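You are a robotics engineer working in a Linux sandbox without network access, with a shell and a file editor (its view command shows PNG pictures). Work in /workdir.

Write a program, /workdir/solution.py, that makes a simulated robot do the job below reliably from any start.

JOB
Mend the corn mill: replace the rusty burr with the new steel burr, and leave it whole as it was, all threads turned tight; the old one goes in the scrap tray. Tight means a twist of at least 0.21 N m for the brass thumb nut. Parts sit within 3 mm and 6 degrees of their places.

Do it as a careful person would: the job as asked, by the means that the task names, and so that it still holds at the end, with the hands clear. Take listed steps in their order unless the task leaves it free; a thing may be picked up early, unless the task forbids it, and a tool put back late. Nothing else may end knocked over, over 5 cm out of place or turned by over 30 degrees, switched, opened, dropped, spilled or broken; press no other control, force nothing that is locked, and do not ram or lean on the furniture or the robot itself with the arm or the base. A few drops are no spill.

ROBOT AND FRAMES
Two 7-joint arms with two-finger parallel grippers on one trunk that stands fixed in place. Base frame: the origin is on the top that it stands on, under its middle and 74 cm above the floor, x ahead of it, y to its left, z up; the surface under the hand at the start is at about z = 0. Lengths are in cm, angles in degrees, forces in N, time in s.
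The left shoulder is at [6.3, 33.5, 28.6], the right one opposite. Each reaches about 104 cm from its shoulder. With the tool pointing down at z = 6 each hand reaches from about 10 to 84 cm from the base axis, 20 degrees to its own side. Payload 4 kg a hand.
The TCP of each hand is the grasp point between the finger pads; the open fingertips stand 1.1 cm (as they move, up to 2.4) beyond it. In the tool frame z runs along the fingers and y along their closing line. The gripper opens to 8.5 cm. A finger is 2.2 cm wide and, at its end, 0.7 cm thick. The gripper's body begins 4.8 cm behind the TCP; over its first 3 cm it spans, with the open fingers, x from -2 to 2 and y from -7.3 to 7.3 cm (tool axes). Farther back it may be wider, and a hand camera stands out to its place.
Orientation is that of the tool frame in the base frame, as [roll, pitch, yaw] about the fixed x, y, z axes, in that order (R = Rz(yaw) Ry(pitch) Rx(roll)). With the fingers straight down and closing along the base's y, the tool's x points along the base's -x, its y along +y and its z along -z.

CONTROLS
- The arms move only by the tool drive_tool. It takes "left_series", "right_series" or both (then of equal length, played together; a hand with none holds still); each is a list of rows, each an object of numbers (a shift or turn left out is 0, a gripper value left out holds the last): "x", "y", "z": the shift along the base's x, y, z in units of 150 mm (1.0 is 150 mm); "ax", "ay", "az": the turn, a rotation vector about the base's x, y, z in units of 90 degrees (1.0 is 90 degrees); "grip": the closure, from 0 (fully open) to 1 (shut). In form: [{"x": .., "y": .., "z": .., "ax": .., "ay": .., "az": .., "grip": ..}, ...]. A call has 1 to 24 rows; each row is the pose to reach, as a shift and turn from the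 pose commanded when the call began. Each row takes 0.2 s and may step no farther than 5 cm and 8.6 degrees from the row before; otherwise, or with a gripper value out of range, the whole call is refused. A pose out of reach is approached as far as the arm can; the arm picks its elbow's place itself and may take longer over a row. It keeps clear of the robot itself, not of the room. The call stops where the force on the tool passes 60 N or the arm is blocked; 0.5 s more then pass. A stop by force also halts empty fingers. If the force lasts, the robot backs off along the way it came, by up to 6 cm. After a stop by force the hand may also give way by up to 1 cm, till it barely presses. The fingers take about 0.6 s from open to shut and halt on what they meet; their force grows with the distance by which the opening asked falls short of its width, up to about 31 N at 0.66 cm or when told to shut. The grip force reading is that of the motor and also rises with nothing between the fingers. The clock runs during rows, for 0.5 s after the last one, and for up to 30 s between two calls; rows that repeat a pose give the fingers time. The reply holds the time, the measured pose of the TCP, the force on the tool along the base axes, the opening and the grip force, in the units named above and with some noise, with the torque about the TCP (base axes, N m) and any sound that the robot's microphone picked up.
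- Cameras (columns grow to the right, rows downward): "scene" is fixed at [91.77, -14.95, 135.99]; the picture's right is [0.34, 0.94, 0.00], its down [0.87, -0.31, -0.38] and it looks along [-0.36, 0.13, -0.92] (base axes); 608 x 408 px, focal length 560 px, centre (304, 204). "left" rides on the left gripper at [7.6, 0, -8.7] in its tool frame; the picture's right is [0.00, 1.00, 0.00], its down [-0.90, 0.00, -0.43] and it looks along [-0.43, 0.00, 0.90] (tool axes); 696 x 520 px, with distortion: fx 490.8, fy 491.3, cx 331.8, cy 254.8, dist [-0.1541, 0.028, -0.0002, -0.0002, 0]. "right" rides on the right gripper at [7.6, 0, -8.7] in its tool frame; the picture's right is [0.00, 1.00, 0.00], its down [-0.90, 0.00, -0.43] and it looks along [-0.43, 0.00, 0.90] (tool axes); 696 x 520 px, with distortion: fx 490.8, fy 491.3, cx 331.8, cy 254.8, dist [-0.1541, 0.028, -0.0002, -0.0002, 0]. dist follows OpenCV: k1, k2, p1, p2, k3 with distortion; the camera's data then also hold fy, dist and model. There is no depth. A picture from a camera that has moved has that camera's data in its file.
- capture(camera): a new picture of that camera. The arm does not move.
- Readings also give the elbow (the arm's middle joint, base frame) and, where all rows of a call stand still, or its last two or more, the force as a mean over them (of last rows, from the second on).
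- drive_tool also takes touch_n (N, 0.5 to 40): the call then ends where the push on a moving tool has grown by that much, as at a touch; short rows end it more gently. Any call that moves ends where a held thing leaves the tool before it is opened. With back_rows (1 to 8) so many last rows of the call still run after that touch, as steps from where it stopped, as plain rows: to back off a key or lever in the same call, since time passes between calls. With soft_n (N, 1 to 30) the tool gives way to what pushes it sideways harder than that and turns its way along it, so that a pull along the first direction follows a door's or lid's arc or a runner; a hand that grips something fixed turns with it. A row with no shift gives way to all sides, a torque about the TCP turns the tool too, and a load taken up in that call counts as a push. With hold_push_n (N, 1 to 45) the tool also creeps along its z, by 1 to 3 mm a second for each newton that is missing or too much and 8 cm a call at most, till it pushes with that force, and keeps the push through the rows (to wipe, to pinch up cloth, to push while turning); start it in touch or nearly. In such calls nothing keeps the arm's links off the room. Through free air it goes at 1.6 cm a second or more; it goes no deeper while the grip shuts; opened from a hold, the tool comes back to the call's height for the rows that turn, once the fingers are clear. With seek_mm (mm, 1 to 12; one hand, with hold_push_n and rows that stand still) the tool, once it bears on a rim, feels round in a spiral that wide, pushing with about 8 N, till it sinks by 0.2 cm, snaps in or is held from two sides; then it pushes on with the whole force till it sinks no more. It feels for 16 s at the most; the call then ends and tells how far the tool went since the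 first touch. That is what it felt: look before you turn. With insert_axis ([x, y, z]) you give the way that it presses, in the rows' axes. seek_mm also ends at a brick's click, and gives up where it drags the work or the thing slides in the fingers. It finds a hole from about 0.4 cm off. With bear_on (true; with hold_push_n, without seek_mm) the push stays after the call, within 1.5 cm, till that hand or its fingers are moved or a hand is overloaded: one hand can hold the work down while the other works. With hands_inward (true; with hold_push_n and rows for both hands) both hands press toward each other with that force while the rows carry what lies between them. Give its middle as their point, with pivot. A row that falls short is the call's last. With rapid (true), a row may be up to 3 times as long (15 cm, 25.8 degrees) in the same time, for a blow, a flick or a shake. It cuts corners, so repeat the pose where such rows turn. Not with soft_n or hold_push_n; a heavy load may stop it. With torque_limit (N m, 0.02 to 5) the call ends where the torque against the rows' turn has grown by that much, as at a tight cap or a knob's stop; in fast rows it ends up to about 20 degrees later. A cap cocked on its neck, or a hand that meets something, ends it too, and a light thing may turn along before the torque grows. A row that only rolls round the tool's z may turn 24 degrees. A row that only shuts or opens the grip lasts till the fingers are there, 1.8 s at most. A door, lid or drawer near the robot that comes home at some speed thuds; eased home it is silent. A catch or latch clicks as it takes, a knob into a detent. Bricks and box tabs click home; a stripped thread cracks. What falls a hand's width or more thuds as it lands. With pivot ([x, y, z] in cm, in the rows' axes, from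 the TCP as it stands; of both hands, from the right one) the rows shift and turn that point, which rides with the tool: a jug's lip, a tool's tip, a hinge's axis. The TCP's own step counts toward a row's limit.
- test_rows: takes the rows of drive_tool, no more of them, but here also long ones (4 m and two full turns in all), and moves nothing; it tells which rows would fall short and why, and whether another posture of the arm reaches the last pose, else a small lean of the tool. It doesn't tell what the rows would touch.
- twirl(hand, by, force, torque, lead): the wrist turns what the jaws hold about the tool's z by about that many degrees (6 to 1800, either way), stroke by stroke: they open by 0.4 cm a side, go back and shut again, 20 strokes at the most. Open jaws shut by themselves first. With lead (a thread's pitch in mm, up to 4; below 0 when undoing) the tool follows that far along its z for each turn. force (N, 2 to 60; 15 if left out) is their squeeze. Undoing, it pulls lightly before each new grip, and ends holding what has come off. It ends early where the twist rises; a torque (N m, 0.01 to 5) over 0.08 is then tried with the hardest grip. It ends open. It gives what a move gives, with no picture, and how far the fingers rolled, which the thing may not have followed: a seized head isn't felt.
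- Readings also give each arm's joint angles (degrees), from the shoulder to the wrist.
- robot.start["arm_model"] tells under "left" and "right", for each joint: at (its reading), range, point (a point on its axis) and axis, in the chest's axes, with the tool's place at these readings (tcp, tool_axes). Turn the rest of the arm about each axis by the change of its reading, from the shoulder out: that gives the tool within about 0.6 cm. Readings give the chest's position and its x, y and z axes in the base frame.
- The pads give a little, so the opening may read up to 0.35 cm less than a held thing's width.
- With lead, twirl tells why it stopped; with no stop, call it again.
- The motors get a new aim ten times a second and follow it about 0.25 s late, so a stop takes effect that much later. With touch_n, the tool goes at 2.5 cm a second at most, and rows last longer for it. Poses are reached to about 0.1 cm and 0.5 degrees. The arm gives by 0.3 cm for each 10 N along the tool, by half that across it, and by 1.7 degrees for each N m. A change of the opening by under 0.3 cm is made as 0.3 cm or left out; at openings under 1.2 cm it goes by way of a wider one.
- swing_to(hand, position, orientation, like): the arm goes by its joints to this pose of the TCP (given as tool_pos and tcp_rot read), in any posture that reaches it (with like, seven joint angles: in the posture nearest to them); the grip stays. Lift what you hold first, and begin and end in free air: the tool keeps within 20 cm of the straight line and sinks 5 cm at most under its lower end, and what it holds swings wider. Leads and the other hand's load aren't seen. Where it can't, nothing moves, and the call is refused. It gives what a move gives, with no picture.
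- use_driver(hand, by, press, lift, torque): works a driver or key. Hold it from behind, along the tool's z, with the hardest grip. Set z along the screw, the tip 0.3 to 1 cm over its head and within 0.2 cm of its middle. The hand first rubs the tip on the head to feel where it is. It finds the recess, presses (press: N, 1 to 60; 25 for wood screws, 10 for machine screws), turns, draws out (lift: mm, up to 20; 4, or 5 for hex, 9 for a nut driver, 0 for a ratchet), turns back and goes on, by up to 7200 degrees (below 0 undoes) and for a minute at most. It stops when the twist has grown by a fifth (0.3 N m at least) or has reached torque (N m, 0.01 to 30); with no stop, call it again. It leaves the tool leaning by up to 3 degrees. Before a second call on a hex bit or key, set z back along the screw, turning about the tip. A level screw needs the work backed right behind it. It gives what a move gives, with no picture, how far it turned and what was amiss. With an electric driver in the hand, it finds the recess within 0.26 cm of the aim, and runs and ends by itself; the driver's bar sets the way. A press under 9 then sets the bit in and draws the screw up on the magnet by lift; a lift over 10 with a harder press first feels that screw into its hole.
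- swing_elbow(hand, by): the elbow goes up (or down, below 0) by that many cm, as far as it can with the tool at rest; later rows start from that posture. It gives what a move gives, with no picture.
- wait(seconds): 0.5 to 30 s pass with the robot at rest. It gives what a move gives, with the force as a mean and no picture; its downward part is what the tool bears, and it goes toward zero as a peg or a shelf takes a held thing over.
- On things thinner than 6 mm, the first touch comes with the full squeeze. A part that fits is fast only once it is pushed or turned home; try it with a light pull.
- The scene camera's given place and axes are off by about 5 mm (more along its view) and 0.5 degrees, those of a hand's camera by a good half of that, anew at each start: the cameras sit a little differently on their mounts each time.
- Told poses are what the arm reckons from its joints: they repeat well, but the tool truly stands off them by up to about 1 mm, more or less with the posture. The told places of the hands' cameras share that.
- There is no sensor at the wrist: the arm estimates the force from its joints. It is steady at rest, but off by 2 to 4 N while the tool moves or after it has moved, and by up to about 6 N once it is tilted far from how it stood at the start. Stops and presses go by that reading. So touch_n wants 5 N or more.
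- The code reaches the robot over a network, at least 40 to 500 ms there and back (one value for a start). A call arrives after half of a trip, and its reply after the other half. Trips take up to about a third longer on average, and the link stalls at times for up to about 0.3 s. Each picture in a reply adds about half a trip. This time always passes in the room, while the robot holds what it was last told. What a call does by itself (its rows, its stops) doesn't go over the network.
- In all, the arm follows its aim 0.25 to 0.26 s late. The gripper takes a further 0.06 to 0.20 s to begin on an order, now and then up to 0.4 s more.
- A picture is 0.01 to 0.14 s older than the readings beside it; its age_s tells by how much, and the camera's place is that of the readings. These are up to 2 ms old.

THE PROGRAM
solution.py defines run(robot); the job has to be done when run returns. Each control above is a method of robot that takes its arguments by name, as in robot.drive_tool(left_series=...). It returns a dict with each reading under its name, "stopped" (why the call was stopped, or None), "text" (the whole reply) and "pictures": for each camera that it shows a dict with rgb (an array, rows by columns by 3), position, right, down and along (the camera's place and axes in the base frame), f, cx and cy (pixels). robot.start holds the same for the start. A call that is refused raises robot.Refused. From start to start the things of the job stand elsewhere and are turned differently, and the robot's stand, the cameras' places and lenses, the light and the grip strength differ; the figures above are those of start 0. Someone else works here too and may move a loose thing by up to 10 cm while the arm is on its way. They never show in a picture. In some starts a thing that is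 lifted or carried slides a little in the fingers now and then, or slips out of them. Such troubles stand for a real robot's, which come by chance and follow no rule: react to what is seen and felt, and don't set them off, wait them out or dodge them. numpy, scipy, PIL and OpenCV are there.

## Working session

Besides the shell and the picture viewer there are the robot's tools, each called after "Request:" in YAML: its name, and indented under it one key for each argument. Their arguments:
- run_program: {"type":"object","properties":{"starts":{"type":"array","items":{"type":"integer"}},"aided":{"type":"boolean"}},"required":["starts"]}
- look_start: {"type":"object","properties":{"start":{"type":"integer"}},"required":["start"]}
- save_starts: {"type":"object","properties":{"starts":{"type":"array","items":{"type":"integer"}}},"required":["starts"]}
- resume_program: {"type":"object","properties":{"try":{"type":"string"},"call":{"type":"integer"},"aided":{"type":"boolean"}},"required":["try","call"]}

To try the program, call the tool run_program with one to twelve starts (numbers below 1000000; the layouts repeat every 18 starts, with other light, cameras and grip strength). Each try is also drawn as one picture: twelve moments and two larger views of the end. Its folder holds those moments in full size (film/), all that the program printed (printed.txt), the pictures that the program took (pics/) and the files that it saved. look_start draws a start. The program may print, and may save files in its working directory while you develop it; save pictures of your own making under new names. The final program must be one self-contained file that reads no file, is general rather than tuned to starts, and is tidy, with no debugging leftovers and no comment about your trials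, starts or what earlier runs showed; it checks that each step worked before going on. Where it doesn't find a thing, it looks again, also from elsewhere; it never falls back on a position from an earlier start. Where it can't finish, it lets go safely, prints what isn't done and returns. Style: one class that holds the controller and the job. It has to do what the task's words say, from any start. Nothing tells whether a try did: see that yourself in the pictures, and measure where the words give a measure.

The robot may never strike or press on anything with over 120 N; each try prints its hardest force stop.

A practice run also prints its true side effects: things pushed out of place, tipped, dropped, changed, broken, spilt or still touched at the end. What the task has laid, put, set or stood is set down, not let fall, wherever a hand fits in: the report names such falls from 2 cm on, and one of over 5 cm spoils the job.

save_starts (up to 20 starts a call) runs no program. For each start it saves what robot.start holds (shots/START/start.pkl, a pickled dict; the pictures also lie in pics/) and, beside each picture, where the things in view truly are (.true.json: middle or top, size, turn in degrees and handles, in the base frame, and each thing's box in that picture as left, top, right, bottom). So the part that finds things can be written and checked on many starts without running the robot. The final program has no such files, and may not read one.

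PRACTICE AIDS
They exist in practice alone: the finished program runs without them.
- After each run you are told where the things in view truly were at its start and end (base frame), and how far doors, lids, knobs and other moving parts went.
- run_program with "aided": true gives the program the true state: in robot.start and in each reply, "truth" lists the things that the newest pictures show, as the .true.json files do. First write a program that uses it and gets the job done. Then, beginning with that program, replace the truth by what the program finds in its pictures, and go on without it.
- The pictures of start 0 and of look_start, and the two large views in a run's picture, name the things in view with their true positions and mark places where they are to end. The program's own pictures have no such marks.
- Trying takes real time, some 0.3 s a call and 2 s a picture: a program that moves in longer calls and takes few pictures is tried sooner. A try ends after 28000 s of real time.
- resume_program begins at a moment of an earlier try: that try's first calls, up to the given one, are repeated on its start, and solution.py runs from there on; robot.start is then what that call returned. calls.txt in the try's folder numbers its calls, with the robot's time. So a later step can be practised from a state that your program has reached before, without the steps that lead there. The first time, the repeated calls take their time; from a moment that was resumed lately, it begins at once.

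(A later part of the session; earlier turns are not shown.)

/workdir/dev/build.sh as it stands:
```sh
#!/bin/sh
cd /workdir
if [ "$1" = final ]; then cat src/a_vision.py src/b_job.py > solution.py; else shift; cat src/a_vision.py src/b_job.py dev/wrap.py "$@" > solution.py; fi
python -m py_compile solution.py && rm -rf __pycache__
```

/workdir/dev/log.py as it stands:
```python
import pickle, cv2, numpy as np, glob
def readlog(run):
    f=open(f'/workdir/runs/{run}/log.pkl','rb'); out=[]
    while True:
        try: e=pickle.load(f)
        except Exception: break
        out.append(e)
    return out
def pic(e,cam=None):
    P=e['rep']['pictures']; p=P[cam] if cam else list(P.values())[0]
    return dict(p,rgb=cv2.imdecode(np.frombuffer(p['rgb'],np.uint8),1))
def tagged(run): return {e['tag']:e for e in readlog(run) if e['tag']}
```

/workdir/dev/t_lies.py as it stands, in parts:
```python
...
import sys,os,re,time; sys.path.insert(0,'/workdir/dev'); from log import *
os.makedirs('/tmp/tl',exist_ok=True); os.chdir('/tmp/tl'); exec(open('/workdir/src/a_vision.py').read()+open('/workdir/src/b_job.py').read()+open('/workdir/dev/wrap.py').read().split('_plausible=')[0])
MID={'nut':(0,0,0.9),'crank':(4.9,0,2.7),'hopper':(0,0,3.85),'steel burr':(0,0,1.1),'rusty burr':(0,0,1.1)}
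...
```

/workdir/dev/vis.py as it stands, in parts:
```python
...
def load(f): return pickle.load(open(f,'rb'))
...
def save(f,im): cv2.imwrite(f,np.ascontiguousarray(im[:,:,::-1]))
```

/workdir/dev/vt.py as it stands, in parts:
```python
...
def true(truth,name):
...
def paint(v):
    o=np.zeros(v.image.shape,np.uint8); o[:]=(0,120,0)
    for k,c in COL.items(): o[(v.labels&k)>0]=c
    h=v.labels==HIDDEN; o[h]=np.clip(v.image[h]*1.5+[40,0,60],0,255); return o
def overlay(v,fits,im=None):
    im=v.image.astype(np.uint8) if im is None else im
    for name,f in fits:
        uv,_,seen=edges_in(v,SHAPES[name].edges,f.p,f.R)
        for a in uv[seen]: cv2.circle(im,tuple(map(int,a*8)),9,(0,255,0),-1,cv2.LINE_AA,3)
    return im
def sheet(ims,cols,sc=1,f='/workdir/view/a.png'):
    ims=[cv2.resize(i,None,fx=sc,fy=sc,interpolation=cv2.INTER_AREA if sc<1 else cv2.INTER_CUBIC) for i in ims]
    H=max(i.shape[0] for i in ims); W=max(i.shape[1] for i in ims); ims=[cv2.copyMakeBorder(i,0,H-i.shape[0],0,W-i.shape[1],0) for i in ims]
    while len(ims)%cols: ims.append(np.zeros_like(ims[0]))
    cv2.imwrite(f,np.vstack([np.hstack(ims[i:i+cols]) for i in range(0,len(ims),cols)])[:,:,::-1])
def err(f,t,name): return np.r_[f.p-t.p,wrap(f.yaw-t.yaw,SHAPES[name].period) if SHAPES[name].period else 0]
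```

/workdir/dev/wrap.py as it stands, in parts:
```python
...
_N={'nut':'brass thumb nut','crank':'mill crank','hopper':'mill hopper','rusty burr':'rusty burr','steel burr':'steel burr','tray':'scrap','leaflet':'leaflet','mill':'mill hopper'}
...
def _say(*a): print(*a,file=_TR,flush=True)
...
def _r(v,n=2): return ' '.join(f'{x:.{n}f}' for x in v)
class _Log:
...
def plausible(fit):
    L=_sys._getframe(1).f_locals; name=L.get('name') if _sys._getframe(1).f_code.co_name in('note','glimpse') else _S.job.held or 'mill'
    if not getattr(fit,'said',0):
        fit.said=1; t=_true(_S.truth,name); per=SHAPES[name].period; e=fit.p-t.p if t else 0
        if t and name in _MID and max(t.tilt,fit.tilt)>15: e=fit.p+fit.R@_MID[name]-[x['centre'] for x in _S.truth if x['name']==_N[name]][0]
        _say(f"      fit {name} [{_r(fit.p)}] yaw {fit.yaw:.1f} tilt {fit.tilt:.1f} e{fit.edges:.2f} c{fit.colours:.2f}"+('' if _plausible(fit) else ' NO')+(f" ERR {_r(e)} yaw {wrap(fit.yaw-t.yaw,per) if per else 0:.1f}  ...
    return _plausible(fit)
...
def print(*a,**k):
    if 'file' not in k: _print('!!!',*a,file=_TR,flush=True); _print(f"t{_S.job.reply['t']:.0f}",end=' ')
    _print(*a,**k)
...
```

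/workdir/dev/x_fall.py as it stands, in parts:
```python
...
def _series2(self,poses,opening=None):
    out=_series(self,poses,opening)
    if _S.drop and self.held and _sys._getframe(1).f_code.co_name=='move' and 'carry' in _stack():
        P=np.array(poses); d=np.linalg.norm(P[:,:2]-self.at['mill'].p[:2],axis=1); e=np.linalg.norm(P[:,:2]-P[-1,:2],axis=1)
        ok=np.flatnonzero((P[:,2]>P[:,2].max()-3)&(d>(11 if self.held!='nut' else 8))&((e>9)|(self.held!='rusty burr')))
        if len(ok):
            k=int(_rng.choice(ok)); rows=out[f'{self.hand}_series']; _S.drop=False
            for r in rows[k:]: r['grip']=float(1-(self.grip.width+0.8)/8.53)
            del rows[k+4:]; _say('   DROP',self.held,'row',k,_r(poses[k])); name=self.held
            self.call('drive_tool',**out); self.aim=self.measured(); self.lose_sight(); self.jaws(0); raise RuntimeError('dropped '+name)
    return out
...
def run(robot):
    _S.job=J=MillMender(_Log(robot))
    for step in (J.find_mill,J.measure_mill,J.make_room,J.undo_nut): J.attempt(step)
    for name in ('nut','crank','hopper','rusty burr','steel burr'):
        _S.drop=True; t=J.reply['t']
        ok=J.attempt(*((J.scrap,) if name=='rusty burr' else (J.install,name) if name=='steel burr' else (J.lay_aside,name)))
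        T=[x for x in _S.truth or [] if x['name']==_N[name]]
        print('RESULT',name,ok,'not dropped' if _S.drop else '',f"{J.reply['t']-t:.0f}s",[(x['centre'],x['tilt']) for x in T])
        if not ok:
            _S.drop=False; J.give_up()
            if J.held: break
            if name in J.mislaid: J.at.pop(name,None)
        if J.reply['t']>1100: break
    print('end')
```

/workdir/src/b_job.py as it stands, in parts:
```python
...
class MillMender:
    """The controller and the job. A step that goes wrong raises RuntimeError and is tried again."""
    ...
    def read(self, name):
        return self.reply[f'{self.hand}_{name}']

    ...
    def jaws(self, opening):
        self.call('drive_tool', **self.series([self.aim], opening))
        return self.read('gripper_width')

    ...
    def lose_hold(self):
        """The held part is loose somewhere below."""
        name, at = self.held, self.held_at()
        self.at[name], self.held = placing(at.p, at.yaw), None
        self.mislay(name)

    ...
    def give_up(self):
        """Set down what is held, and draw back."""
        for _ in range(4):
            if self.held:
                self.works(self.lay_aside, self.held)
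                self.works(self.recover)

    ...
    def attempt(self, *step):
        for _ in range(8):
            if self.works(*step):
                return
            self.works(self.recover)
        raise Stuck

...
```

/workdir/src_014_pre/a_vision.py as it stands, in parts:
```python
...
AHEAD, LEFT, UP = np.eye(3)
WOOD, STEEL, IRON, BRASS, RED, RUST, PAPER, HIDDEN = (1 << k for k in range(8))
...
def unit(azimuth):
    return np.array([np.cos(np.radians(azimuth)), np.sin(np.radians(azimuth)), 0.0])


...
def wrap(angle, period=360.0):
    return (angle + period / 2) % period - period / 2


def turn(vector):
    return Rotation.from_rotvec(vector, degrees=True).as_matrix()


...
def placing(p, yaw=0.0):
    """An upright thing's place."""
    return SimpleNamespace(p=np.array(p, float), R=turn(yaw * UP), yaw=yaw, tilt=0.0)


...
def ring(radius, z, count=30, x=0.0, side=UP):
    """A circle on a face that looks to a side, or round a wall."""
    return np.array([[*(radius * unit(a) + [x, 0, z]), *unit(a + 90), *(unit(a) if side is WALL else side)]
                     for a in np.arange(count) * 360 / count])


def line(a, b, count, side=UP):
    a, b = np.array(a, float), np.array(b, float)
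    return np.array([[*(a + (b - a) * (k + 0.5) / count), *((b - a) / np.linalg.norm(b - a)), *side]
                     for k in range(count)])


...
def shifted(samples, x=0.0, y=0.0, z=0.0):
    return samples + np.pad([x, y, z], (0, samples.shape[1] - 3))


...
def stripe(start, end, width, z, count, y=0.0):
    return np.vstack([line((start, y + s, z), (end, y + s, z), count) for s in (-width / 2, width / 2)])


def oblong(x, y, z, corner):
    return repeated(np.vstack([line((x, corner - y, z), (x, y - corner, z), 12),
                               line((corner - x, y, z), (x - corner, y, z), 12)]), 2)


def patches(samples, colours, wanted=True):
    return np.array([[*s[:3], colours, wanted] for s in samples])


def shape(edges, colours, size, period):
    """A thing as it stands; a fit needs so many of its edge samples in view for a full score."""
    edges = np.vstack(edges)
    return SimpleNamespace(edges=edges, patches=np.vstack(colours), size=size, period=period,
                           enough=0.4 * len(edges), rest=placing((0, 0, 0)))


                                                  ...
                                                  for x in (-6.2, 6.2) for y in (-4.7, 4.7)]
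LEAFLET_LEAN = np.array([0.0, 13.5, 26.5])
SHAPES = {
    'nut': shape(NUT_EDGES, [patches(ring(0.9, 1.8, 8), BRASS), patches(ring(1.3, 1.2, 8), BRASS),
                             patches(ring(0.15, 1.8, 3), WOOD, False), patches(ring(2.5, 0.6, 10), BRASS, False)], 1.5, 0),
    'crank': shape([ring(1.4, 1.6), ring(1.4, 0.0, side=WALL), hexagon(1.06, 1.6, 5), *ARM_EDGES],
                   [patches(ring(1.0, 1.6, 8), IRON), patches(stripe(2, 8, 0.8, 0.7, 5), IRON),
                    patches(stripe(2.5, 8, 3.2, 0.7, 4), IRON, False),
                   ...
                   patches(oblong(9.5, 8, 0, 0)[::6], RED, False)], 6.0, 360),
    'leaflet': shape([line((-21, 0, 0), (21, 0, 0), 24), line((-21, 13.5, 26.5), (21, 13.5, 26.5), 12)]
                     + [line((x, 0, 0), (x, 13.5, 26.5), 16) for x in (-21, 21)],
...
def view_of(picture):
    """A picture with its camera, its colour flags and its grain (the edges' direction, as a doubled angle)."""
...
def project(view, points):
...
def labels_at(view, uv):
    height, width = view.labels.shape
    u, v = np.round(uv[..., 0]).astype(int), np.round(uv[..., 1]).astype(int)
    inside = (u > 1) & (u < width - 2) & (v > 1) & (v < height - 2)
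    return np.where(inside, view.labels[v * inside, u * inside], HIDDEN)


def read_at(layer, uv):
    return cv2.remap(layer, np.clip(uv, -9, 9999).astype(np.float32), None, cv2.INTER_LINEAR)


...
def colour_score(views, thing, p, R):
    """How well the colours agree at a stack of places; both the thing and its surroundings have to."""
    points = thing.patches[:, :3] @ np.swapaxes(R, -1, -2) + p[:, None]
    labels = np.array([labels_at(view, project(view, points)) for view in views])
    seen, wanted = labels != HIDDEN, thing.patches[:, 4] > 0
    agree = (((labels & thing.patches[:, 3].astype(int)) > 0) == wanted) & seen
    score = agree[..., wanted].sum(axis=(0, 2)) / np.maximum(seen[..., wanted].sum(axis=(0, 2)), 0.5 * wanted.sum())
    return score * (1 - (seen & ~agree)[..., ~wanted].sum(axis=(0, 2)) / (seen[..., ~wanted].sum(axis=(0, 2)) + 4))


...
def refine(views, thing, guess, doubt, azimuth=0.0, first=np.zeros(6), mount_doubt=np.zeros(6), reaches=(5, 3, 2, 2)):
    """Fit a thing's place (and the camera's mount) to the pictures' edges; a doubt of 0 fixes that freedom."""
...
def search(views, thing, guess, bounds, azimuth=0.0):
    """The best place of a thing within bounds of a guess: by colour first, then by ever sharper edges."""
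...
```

```bash
cd /workdir && grep -n -B8 -A12 '!!!' /tmp/dry16/trace.txt | cut -c1-170 | head -60; cat dev/vt.py; ls shots | wc -l; ls shots/900 shots/900/pics
```

```text
295-228 t313 tighten_nut.reach_for_nut.reach_for.move:nut  [17.00 -7.00 18.50 | -15 0.0 -0.0] F0 0 0 Mz0.01 w4.3 J0 0 0 0 0 0 0 e71  
296-229 t313 tighten_nut twirl [17.00 -7.00 18.50 | -15 0.0 -0.0] F0 0 0 Mz0.01 w4.3 J0 0 0 0 0 0 0 e71 torque asked 
297-230 t313 tighten_nut twirl [17.00 -7.00 18.50 | -15 0.0 -0.0] F0 0 0 Mz0.01 w4.3 J0 0 0 0 0 0 0 e71 torque asked 
298-231 t314 tighten_nut.move  [17.00 -7.00 25.50 | -15 0.0 -0.0] F0 0 0 Mz0.01 w4.3 J0 0 0 0 0 0 0 e71  
299-232 PIC tighten_nut.confirm:nut
300-      fit nut [17.00 -7.00 15.60] yaw 0.0 tilt 0.0 e1.00 c1.00
301-233 t316 inspect.where.look_down_on.travel.regroup.move:tray  [17.00 -7.00 41.00 | -15 0.0 -0.0] F0 0 0 Mz0.01 w4.3 J0 0 0 0 0 0 0 e71  
302-234 t324 inspect.where.look_down_on.travel.regroup.swing_over:tray swing_to [17.00 1.00 46.00 | -72 25.0 0.0] F0 0 0 Mz0.01 w4.3 J0 0 0 0 0 0 0 e71  
303:!!! Trouble: the arm finds no way there
304-235 t327 inspect.where.look_down_on.travel.move:tray  [15.40 19.65 28.89 | -155 5.0 0.0] F0 0 0 Mz0.01 w8.5 J0 0 0 0 0 0 0 e71  
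305-236 PIC inspect.where.look_down_on:tray
306-      fit tray [13.10 18.60 0.00] yaw -89.0 tilt 0.0 e1.00 c1.00
307-237 PIC inspect.confirm:rusty_burr
308-      fit mill [13.10 18.60 0.40] yaw 50.0 tilt 0.0 e1.00 c1.00
309-238 t329 inspect.look_down_on.travel.move  [17.66 -4.56 32.89 | -105 5.0 0.0] F0 0 0 Mz0.01 w8.5 J0 0 0 0 0 0 0 e71  
310-239 PIC inspect.look_down_on
311-      fit mill [17.00 -7.00 0.00] yaw 90.0 tilt 0.0 e1.00 c1.00
312:!!! The mill is mended.
313:!!! cpu 6
import sys,pickle,json,time; sys.path.insert(0,'/workdir/dev'); sys.path.insert(0,'/workdir/src')
from a_vision import *
from log import *
N={'nut':'brass thumb nut','crank':'mill crank','hopper':'mill hopper','rusty burr':'rusty burr','steel burr':'steel burr','tray':'scrap','leaflet':'leaflet','mill':'mill hopper'}
def true(truth,name):
    T={t['name']:t for t in truth}
    if N[name] not in T: return None
    t=T[N[name]]; yaw=t['yaw']
    if name=='tray': return placing(np.array(t['top'])*[1,1,0],yaw)
    c=np.array(t['centre'],float)
    if name=='leaflet': return placing(c*[1,1,0]-9.65*unit(yaw+90),yaw)
    if name=='mill': return placing(c*[1,1,0],yaw)
    if name=='crank':
        s=np.radians(t['tilt']); c=c-(4.9*np.cos(s)+2.7*np.sin(s))*unit(yaw)-[0,0,2.7*np.cos(s)-4.9*np.sin(s)]
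    else: c[2]-={'nut':0.9,'hopper':3.85}.get(name,1.1)
    if abs(c[2])<0.12: c[2]=0
    a=placing(c,yaw); a.tilt=t['tilt']; return a
def views(run,mount=np.zeros(6),hand='right'):
    out={}; last=None
    for e in readlog(run):
        r=e['rep']
        if 't' in r: last=r
        if e['tag'] and r.get('pictures'): out[e['tag']]=(e,last)
    def get(t):
        e,l=out[t]; v=view_of(pic(e)); v.truth=e['rep'].get('truth')
        if 'scene' in e['rep']['pictures']: return v
        v.hand=SimpleNamespace(p=np.array(l[hand+'_tool_pos']),R=Rotation.from_euler('xyz',l[hand+'_tcp_rot'],degrees=True).as_matrix()); v.w=l[hand+'_gripper_width']
        v=remounted(v,mount); hide_fingers(v,v.hand,v.w); return v
    return out,get
COL={WOOD:(200,160,110),PAPER:(255,255,255),STEEL:(120,160,255),IRON:(50,50,50),RUST:(200,90,0),RED:(255,0,0),BRASS:(255,255,0)}
def paint(v):
    o=np.zeros(v.image.shape,np.uint8); o[:]=(0,120,0)
    for k,c in COL.items(): o[(v.labels&k)>0]=c
    h=v.labels==HIDDEN; o[h]=np.clip(v.image[h]*1.5+[40,0,60],0,255); return o
def overlay(v,fits,im=None):
    im=v.image.astype(np.uint8) if im is None else im
    for name,f in fits:
        uv,_,seen=edges_in(v,SHAPES[name].edges,f.p,f.R)
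        for a in uv[seen]: cv2.circle(im,tuple(map(int,a*8)),9,(0,255,0),-1,cv2.LINE_AA,3)
    return im
def sheet(ims,cols,sc=1,f='/workdir/view/a.png'):
    ims=[cv2.resize(i,None,fx=sc,fy=sc,interpolation=cv2.INTER_AREA if sc<1 else cv2.INTER_CUBIC) for i in ims]
    H=max(i.shape[0] for i in ims); W=max(i.shape[1] for i in ims); ims=[cv2.copyMakeBorder(i,0,H-i.shape[0],0,W-i.shape[1],0) for i in ims]
    while len(ims)%cols: ims.append(np.zeros_like(ims[0]))
    cv2.imwrite(f,np.vstack([np.hstack(ims[i:i+cols]) for i in range(0,len(ims),cols)])[:,:,::-1])
def err(f,t,name): return np.r_[f.p-t.p,wrap(f.yaw-t.yaw,SHAPES[name].period) if SHAPES[name].period else 0]
98
shots/900:
pics
start.pkl

shots/900/pics:
000_left.json
000_left.png
000_left.true.json
000_right.json
000_right.png
000_right.true.json
000_scene.json
000_scene.png
000_scene.true.json
```

```bash
cd /workdir && sed -i 's/self.lose_sight()/self.lose_hold()/' dev/x_fall.py && python - <<'EOF'
p='dev/x_fall.py'; s=open(p).read()
s=s.replace("""        ok=J.attempt(*((J.scrap,) if name=='rusty burr' else (J.install,name) if name=='steel burr' else (J.lay_aside,name)))
""","""        try: J.attempt(*((J.scrap,) if name=='rusty burr' else (J.install,name) if name=='steel burr' else (J.lay_aside,name))); ok=True
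        except Stuck: ok=False
""")
open(p,'w').write(s)
EOF
cat > dev/x_nut.py <<'EOF'

# ---- experiment: drop the nut over the hopper on purpose, on its way off and on its way on
import os as _os
_NUM=int(_os.getcwd().rsplit('start',1)[-1]) if 'start' in _os.getcwd() else 0
_S.drop=False; _rng=np.random.default_rng(_NUM)
_carry=MillMender.carry
def _carry2(self,p,yaws,height,bother=None):
    if _S.drop and self.held=='nut':
        _S.drop=False; q=self.at['mill'].p+_rng.uniform(0.6,5)*unit(_rng.uniform(0,360))
        _carry(self,q+17*UP,range(0,360,15),_rng.uniform(2,4)); _say('   DROP nut',_r(q))
        name=self.held; self.held=None; self.jaws(4); self.held=name; self.lose_hold(); self.jaws(0); raise RuntimeError('dropped nut')
    return _carry(self,p,yaws,height,bother)
MillMender.carry=_carry2
def run(robot):
    _S.job=J=MillMender(_Log(robot))
    for step in (J.find_mill,J.measure_mill,J.make_room,J.undo_nut): J.attempt(step)
    for k,step in enumerate([(J.lay_aside,'nut'),(J.run_nut_down,)]):
        _S.drop=True; t=J.reply['t']
        try: J.attempt(*step); ok=True
        except Stuck: ok=False
        T=[x for x in _S.truth or [] if x['name']==_N['nut']]
        print('RESULT',k,ok,'not dropped' if _S.drop else '',f"{J.reply['t']-t:.0f}s",[(x['centre'],x['tilt']) for x in T])
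        if not ok: J.give_up(); break
    else: J.attempt(J.tighten_nut)
    print('end')
EOF
python - <<'EOF'
p='/workdir/dev/wrap.py'; s=open(p).read()
s=s.replace("in('note','glimpse') else","in('note','glimpse','confirm') else")
open(p,'w').write(s)
EOF
cat > dev/t_scene.py <<'EOF'
from vt import *
rng=list(range(18))+list(range(900,980)); rng=rng[int(sys.argv[1])::2]
for s in rng:
    st=pickle.load(open(f'/workdir/shots/{s}/start.pkl','rb')); v=view_of(st['pictures']['scene']); T=json.load(open(f'/workdir/shots/{s}/pics/000_scene.true.json'))['things']; o=f'{s:3d}'; t0=time.time()
    for name,c,r in(('mill',(45,0,0),55),('tray',None,45),('steel burr',None,45),('leaflet',None,55)):
        f=search([v],SHAPES[name],placing(c or M.p),[r,r,0,0,0,180]); t=true(T,name)
        if name=='mill': M=f
        e=err(f,t,name) if t else np.r_[f.p,f.yaw]; d=np.hypot(*e[:2])
        flag=('?' if not t else ' ' if plausible(f) and d<3 else 'X' if plausible(f) else '-')+('P' if not t and plausible(f) else ' ')
        o+=f' | {name[:4]}{flag}{d:4.1f} {e[3]:4.0f} e{f.edges:.2f} c{f.colours:.2f}'
    print(o,round(time.time()-t0,1),flush=True)
EOF
sh dev/build.sh dev dev/x_nut.py && cd dev && (OMP_NUM_THREADS=1 python t_scene.py 0 > /tmp/sc0.txt & OMP_NUM_THREADS=1 python t_scene.py 1 > /tmp/sc1.txt; wait); cat /tmp/sc0.txt /tmp/sc1.txt | sort -n | grep -E '(X|-|P) +[0-9]+\.[0-9] |P[0-9]|X [0-9]' ; cat /tmp/sc0.txt /tmp/sc1.txt | wc -l
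```

```text
  2 | mill   0.4   -1 e0.58 c0.74 | tray   0.9   -1 e0.92 c1.00 | stee- 36.0   20 e0.14 c0.90 | leaf   0.1   -1 e0.69 c0.82 2.8
  8 | mill   1.4   -4 e0.40 c0.57 | tray   1.6   -1 e0.88 c0.97 | stee- 12.0   22 e0.26 c0.44 | leaf   1.1   -0 e0.67 c0.75 2.1
 10 | mill   1.2   -0 e0.57 c0.74 | tray   1.5    1 e0.90 c0.86 | stee   1.2   28 e0.48 c1.00 | leaf?P15.2   80 e0.70 c0.74 2.1
 13 | mill   0.5   -0 e0.61 c0.74 | tray   0.6   -1 e0.62 c0.68 | stee   0.5   -4 e0.60 c1.00 | leaf?P28.9  104 e0.71 c0.69 2.5
 16 | mill   1.0    0 e0.63 c0.72 | tray   1.0    0 e0.95 c1.00 | stee   1.0   -4 e0.81 c1.00 | leaf?P13.9   96 e0.70 c0.76 2.6
902 | mill   1.2    0 e0.53 c0.74 | tray   1.4    0 e0.91 c1.00 | stee- 41.1   23 e0.12 c1.00 | leaf   1.3    0 e0.69 c0.77 2.9
909 | mill   2.0    0 e0.42 c0.50 | tray   1.3   -0 e0.89 c0.80 | stee- 27.4  -26 e0.34 c0.77 | leaf   1.3    1 e0.65 c0.58 2.5
910 | mill   1.5   -0 e0.47 c0.76 | tray   1.3    0 e0.89 c1.00 | stee- 47.0  -29 e0.11 c0.96 | leaf?P28.0   16 e0.45 c0.70 2.8
912 | mill   0.3    0 e0.56 c0.79 | tray   0.1   -1 e0.94 c1.00 | stee- 62.3   25 e0.12 c1.00 | leaf   0.5    0 e0.63 c0.69 2.3
913 | mill   1.2   -0 e0.64 c0.86 | tray   1.2   -1 e0.86 c0.83 | stee   1.2   15 e0.74 c0.81 | leaf?P31.0  104 e0.50 c0.69 2.2
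914 | mill   1.2   -0 e0.49 c0.67 | tray   0.7   -0 e0.97 c1.00 | stee- 58.4  -14 e0.20 c1.00 | leaf   1.4   -0 e0.68 c0.82 2.6
916 | mill   0.6   -0 e0.63 c0.70 | tray   0.7   -0 e0.95 c1.00 | stee   0.6    2 e0.71 c1.00 | leaf?P13.7   95 e0.81 c0.79 2.4
918 | mill   0.8   -0 e0.65 c0.81 | tray   1.4    3 e0.91 c1.00 | stee   1.0    3 e0.72 c1.00 | leafX 33.3  177 e0.49 c0.55 2.3
920 | mill   0.7   -1 e0.60 c0.81 | tray   0.7   -2 e0.90 c1.00 | stee   0.8   14 e0.54 c0.81 | leafX 77.8  -86 e0.83 c0.44 2.1
921 | mill   0.4    0 e0.63 c0.72 | tray   0.1    0 e0.94 c1.00 | stee   0.3    5 e0.85 c1.00 | leaf- 52.6   -9 e0.25 c0.20 2.2
928 | mill   1.2    0 e0.57 c0.72 | tray   1.7    1 e0.95 c1.00 | stee   1.1   27 e0.45 c1.00 | leaf?P65.5  164 e0.42 c0.67 2.2
931 | mill   1.6    0 e0.44 c0.57 | tray   2.6   -1 e0.89 c0.47 | stee- 53.8   11 e0.32 c0.70 | leaf?P28.2  104 e0.58 c0.64 2.2
934 | mill   0.4   -1 e0.61 c0.74 | tray   0.2   -2 e0.88 c1.00 | stee   0.3   -5 e0.74 c1.00 | leaf?P14.0   95 e0.65 c0.69 2.3
936 | mill   1.5   -0 e0.57 c0.76 | tray   1.8    0 e0.85 c1.00 | stee   1.6   -5 e0.58 c1.00 | leafX 53.2  151 e0.40 c0.70 2.7
946 | mill   0.9   -0 e0.63 c0.81 | tray   1.1    2 e0.81 c1.00 | stee   0.9   17 e0.48 c1.00 | leaf?P16.5   79 e0.70 c0.77 2.9
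949 | mill   0.4   -0 e0.67 c0.74 | tray   0.2   -1 e0.94 c0.89 | stee   0.3    7 e0.53 c1.00 | leaf?P70.2  -90 e0.68 c0.59 1.9
952 | mill   1.0   -0 e0.56 c0.70 | tray   0.9   -0 e0.59 c0.68 | stee- 38.4  -14 e0.21 c0.86 | leaf?P12.9   96 e0.70 c0.74 2.1
956 | mill   1.4   -0 e0.51 c0.70 | tray   1.7   -1 e0.91 c1.00 | stee- 40.9   18 e0.15 c0.90 | leaf   1.1   -0 e0.63 c0.85 2.1
964 | mill   1.3   -0 e0.63 c0.83 | tray   1.1    1 e0.96 c1.00 | stee   1.3    6 e0.73 c1.00 | leaf?P66.5  157 e0.46 c0.77 2.2
967 | mill   0.7    1 e0.47 c0.65 | tray?P21.2  -76 e0.63 c0.45 | stee   0.6   19 e0.42 c1.00 | leaf?P28.9  104 e0.53 c0.68 2.1
970 | mill   0.8   -0 e0.60 c0.79 | tray   1.0    0 e0.87 c0.77 | stee   0.9   -5 e0.68 c1.00 | leaf?P15.0   96 e0.75 c0.74 2.6
971 | mill   0.1   -1 e0.42 c0.62 | tray   0.2   -0 e0.93 c0.93 | stee- 59.6   13 e0.19 c1.00 | leaf   1.0   -1 e0.70 c0.82 3.0
974 | mill   0.9    1 e0.48 c0.76 | tray   0.7    3 e0.87 c1.00 | stee- 59.3   28 e0.10 c0.92 | leaf   0.5    0 e0.62 c0.77 2.0
979 | mill   0.4   -1 e0.55 c0.76 | tray   1.1   -0 e0.95 c1.00 | stee- 59.5   21 e0.12 c1.00 | leaf   0.8   -1 e0.65 c0.80 2.3
98
```

```bash
cd /workdir && tail -5 solution.py && cat > dev/t_leaf.py <<'EOF'
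from vt import *
ims=[]
for s in map(int,sys.argv[1:]):
    st=pickle.load(open(f'/workdir/shots/{s}/start.pkl','rb')); v=view_of(st['pictures']['scene']); T=json.load(open(f'/workdir/shots/{s}/pics/000_scene.true.json'))['things']
    M=search([v],SHAPES['mill'],placing((45,0,0)),[55,55,0,0,0,180])
    f=search([v],SHAPES['leaflet'],placing(M.p),[55,55,0,0,0,180]); t=true(T,'leaflet')
    print(s,s%18,'mill',M.p.round(0),round(M.yaw),'leaf',f.p.round(0),round(f.yaw),round(f.edges,2),round(f.colours,2),t and (t.p.round(0),t.yaw))
    ims+=[overlay(v,[('leaflet',f)]),paint(v)]
sheet(ims,4,0.75)
EOF
cd dev && python t_leaf.py 918 920 936 928 949 964 910 921
```

```text
        T=[x for x in _S.truth or [] if x['name']==_N['nut']]
        print('RESULT',k,ok,'not dropped' if _S.drop else '',f"{J.reply['t']-t:.0f}s",[(x['centre'],x['tilt']) for x in T])
        if not ok: J.give_up(); break
    else: J.attempt(J.tighten_nut)
    print('end')
918 0 mill [42. -3.  0.] 45 leaf [-3. 25.  0.] -147 0.49 0.55 (array([27., 11.,  0.]), 36.0)
920 2 mill [50.  4.  0.] 44 leaf [93. 54.  0.] -45 0.83 0.44 (array([28., 11.,  0.]), 41.0)
936 0 mill [43. -4.  0.] 45 leaf [ -5. -31.   0.] -173 0.4 0.7 (array([27., 11.,  0.]), 36.0)
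928 10 mill [ 17. -18.   0.] 90 leaf [66.  1.  0.] 164 0.42 0.67 None
949 13 mill [ 17. -17.   0.] 90 leaf [68. 16.  0.] -90 0.68 0.59 None
964 10 mill [ 16. -18.   0.] 90 leaf [ -4. -66.   0.] 157 0.46 0.77 None
910 10 mill [ 17. -16.   0.] 90 leaf [ 0. 28.  0.] 16 0.45 0.7 None
921 3 mill [43. -3.  0.] 45 leaf [ 67. -30.   0.] 41 0.25 0.2 (array([33.,  9.,  0.]), 50.0)
```

View /workdir/view/a.png

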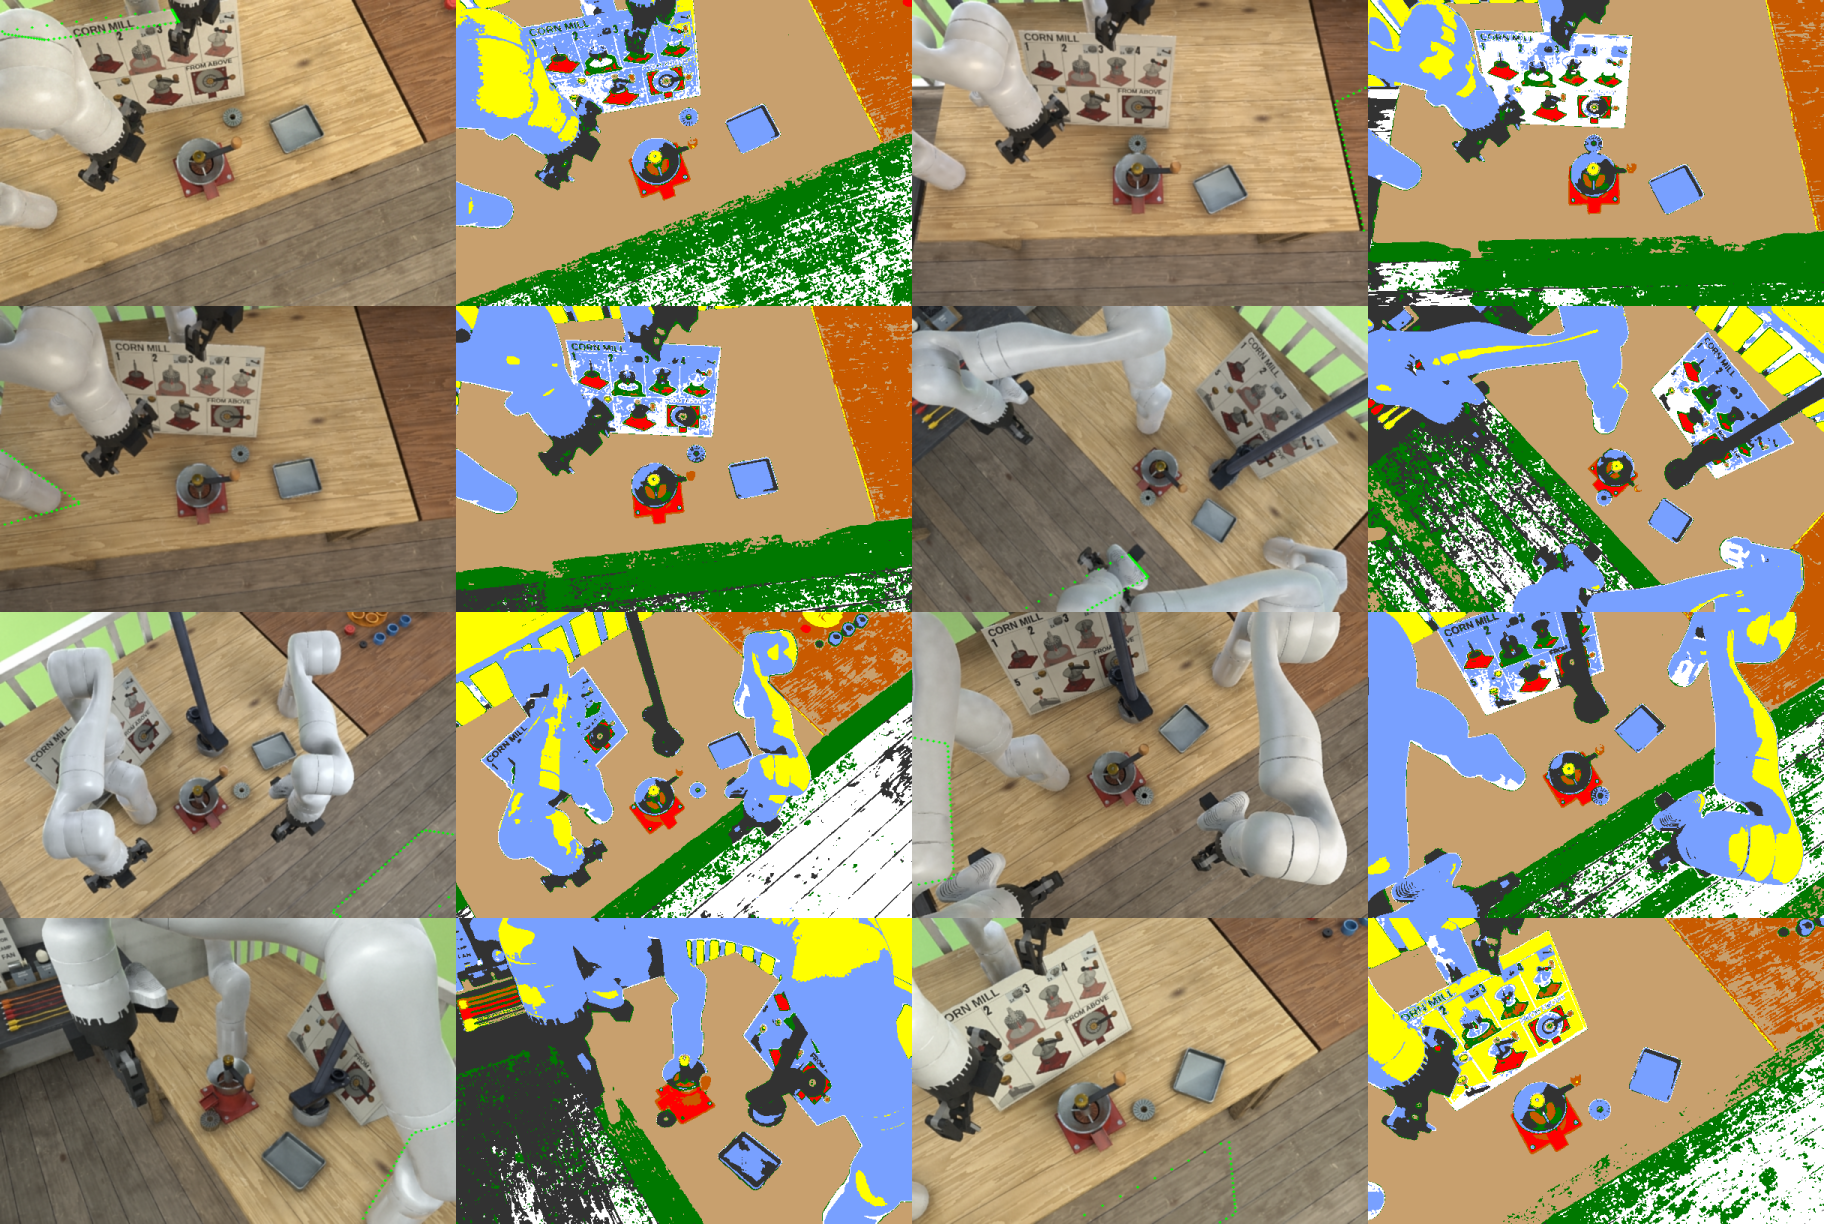

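```bash
cd /workdir/dev && cat > t_leaf2.py <<'EOF'
from vt import *
U,V=np.meshgrid(np.arange(-24,24,0.1),np.arange(1.1,-0.1,-0.1/29.7))
acc=[];ims=[]
for s in list(range(18))+list(range(900,980)):
    st=pickle.load(open(f'/workdir/shots/{s}/start.pkl','rb')); T=json.load(open(f'/workdir/shots/{s}/pics/000_scene.true.json'))['things']; t=true(T,'leaflet')
    if not t: continue
    v=view_of(st['pictures']['scene'])
    f=refine([v],SHAPES['leaflet'],t,[1.5,1.5,0,0,0,2],reaches=(12,8,5,3,2))
    if f.edges<0.55: continue
    P=(U[...,None]*AHEAD+V[...,None]*LEAFLET_LEAN)@f.R.T+f.p; uv=project(v,P); L=labels_at(v,uv)
    acc.append([(L&k)>0 for k in (RED,WOOD,PAPER,PAPER|STEEL|BRASS,RED|RUST)]); ims.append(read_at(v.image,uv))
print(len(acc)); A=np.mean(acc,axis=0); im=np.median(ims,axis=0)
np.save('/tmp/leafA.npy',A)
red=A[0]; n,lab,stats,cen=cv2.connectedComponentsWithStats((red>0.6*red.max()).astype(np.uint8))
for k in range(1,n):
    m=lab==k; d=cv2.distanceTransform(m.astype(np.uint8),cv2.DIST_L2,5); j=np.unravel_index(d.argmax(),d.shape)
    print(stats[k,4],'u %.1f v %.3f  p %.2f r %.1f'%(U[j],V[j],red[j],d.max()/10))
sheet([np.clip(im*1.3,0,255).astype(np.uint8)]+[np.dstack([a*255]*3).astype(np.uint8) for a in A],3,1)
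EOF
python t_leaf2.py
```

```text
82
3 u 16.7 v 0.763  p 0.61 r 0.1
1721 u -14.8 v 0.619  p 0.90 r 1.5
114 u 6.8 v 0.561  p 0.77 r 0.4
131 u 17.0 v 0.565  p 0.79 r 0.4
21 u 5.4 v 0.551  p 0.67 r 0.2
527 u 7.0 v 0.184  p 0.90 r 0.5
246 u 15.6 v 0.336  p 0.85 r 0.5
210 u 15.6 v 0.184  p 0.85 r 0.5
2689 u -2.5 v 0.144  p 0.99 r 1.9
253 u 11.4 v 0.087  p 0.91 r 0.7
```

View /workdir/view/a.png

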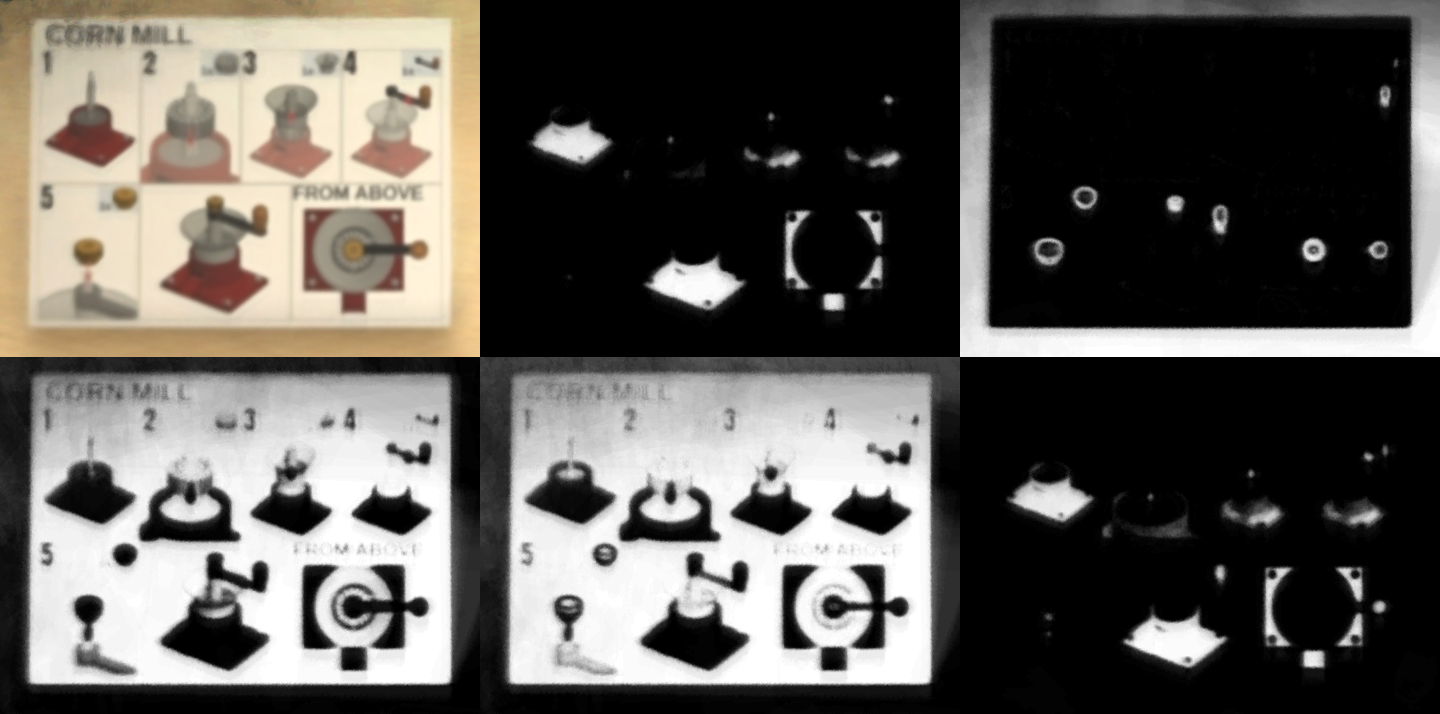

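```bash
cd /workdir && python - <<'EOF'
p='src/a_vision.py'; s=open(p).read()
a=s.index("    'leaflet': shape("); b=s.index("}\n",a)
s=s[:a]+"""    'leaflet': shape([on_leaflet(edge) for edge in (stripe(-21, 21, 29.7, 0, 18, 14.85), line((-21, 0, 0), (-21, 29.7, 0), 16),
                                                    line((21, 0, 0), (21, 29.7, 0), 16))],
                     [patches(on_leaflet(shifted(oblong(20, 13.9, 0, 0)[::2], y=14.85)), PAPER | STEEL | BRASS),
                      patches(on_leaflet(shifted(oblong(19, 12.5, 0, 0)[::4], y=14.85)), 127 - WOOD),
                      patches(on_leaflet(shifted(oblong(22.5, 16.4, 0, 0)[::3], y=14.85)), WOOD),
                      *(patches(on_leaflet(shifted(ring(0.9, 0, 5), x, y)), PAPER | STEEL | WOOD, False) for x, y in DRAWINGS)],
                     15.0, 360),
"""+s[b:]
s=s.replace("LEAFLET_LEAN = np.array([0.0, 13.5, 26.5])\n","DRAWINGS = [(-14.8, 18.2), (-2.5, 4.3), (-2.5, 5.5), (5.2, 16.8), (15.2, 16.8), (11.4, 2.6)]      # the red ones on the leaflet\n")
s=s.replace('''def patches(samples''','''def on_leaflet(edges):
    """Edges drawn flat, tipped up as the leaflet leans."""
    edges = (edges.reshape(-1, 3) @ turn(63 * AHEAD).T).reshape(-1, 9)
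    return np.hstack([edges[:, :6], np.tile(UP, (len(edges), 1))])


def patches(samples''')
open(p,'w').write(s)
EOF
cat > dev/t_leaf3.py <<'EOF'
from vt import *
rng=list(range(18))+list(range(900,980)); rng=rng[int(sys.argv[1])::2]
for s in rng:
    st=pickle.load(open(f'/workdir/shots/{s}/start.pkl','rb')); v=view_of(st['pictures']['scene']); T=json.load(open(f'/workdir/shots/{s}/pics/000_scene.true.json'))['things']
    M=true(T,'mill'); t=true(T,'leaflet')
    f=search([v],SHAPES['leaflet'],placing(M.p),[55,55,0,0,0,180])
    o=f'{s:3d} {s%18:2d} {f.p[0]:4.0f} {f.p[1]:4.0f} {f.yaw:4.0f} e{f.edges:.2f} c{f.colours:.2f} '+('P' if plausible(f) else '-')
    if t:
        g=refine([v],SHAPES['leaflet'],t,[1.5,1.5,0,0,0,2],reaches=(12,8,5,3,2)); o+=f' err {np.linalg.norm(f.p-t.p):.1f} true e{g.edges:.2f} c{g.colours:.2f}'
    print(o,flush=True)
EOF
cat > dev/t_leaf3.sh <<'EOF'
cd /workdir/dev; (OMP_NUM_THREADS=1 python t_leaf3.py 0 > /tmp/sc0.txt & OMP_NUM_THREADS=1 python t_leaf3.py 1 > /tmp/sc1.txt; wait); cat /tmp/sc0.txt /tmp/sc1.txt | sort -k2,2n | awk '{c=substr($7,2)+0; if ($8!="P" || $9!="err" || $10>3 || c<0.5) print}'
EOF
sh dev/t_leaf3.sh
```

```text
918  0   76   51  -45 e0.79 c0.43 P err 64.0 true e0.37 c0.70
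936  0   26   11   36 e0.62 c0.48 P err 0.9 true e0.62 c0.48
938  2   88   59  135 e0.79 c0.53 P err 76.7 true e0.59 c0.85
 10 10  -12   -9   81 e0.63 c0.71 P
910 10   63    6   90 e0.54 c0.43 P
928 10  -13  -10   79 e0.63 c0.66 P
946 10  -13  -10   79 e0.73 c0.75 P
964 10  -14  -10   78 e0.67 c0.77 P
 13 13   -8  -28  104 e0.67 c0.87 P
913 13   -3  -59  107 e0.63 c0.30 -
931 13  -10  -26  104 e0.59 c0.53 P
949 13   72  -21   -6 e0.58 c0.26 -
967 13   -8  -28  104 e0.48 c0.91 P
 16 16  -14    1   96 e0.66 c0.66 P
916 16  -14   -1   95 e0.81 c0.80 P
934 16  -14   -0   94 e0.63 c0.79 P
952 16  -13   -1   95 e0.66 c0.67 P
970 16  -15   -0   96 e0.74 c0.94 P
```

```bash
cd /workdir && python - <<'EOF'
p='src/a_vision.py'; s=open(p).read()
def rep(a,b,n=1):
    global s
    assert s.count(a)==n,(a,s.count(a))
    s=s.replace(a,b)
rep('''def shape(edges, colours, size, period):
    """A thing as it stands; a fit needs so many of its edge samples in view for a full score."""
    edges = np.vstack(edges)
    return SimpleNamespace(edges=edges, patches=np.vstack(colours), size=size, period=period,
                           enough=0.4 * len(edges), rest=placing((0, 0, 0)))
''','''def shape(edges, colours, size, period, share=0.5):
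    """A thing as it stands; a fit needs a share of its patches, and enough edge samples, in view for a full score."""
    edges = np.vstack(edges)
    return SimpleNamespace(edges=edges, patches=np.vstack(colours), size=size, period=period, share=share,
                           enough=0.8 * share * len(edges), rest=placing((0, 0, 0)))
''')
rep('''    score = agree[..., wanted].sum(axis=(0, 2)) / np.maximum(seen[..., wanted].sum(axis=(0, 2)), 0.5 * wanted.sum())
''','''    score = agree[..., wanted].sum(axis=(0, 2)) / np.maximum(seen[..., wanted].sum(axis=(0, 2)), thing.share * wanted.sum())
''')
rep("                     15.0, 360),\n}","                     15.0, 360, share=0.9),\n}")
open(p,'w').write(s)
EOF
sh dev/t_leaf3.sh
```

```text
 10 10  -12   -9   81 e0.63 c0.71 P
910 10  -13   -8   80 e0.37 c0.50 -
928 10  -13  -10   79 e0.63 c0.66 P
946 10  -13  -10   79 e0.73 c0.69 P
964 10  -14  -10   78 e0.67 c0.71 P
 13 13   -8  -28  104 e0.66 c0.73 P
913 13  -35   -9   77 e0.40 c0.40 -
931 13  -10  -26  104 e0.49 c0.51 P
949 13   34   37  -83 e0.37 c0.32 -
967 13   -8  -28  104 e0.48 c0.90 P
 16 16  -14    1   96 e0.65 c0.59 P
916 16  -14   -1   95 e0.71 c0.60 P
934 16  -14   -0   94 e0.63 c0.74 P
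952 16  -13   -1   95 e0.66 c0.57 P
970 16  -15   -0   96 e0.67 c0.71 P
```

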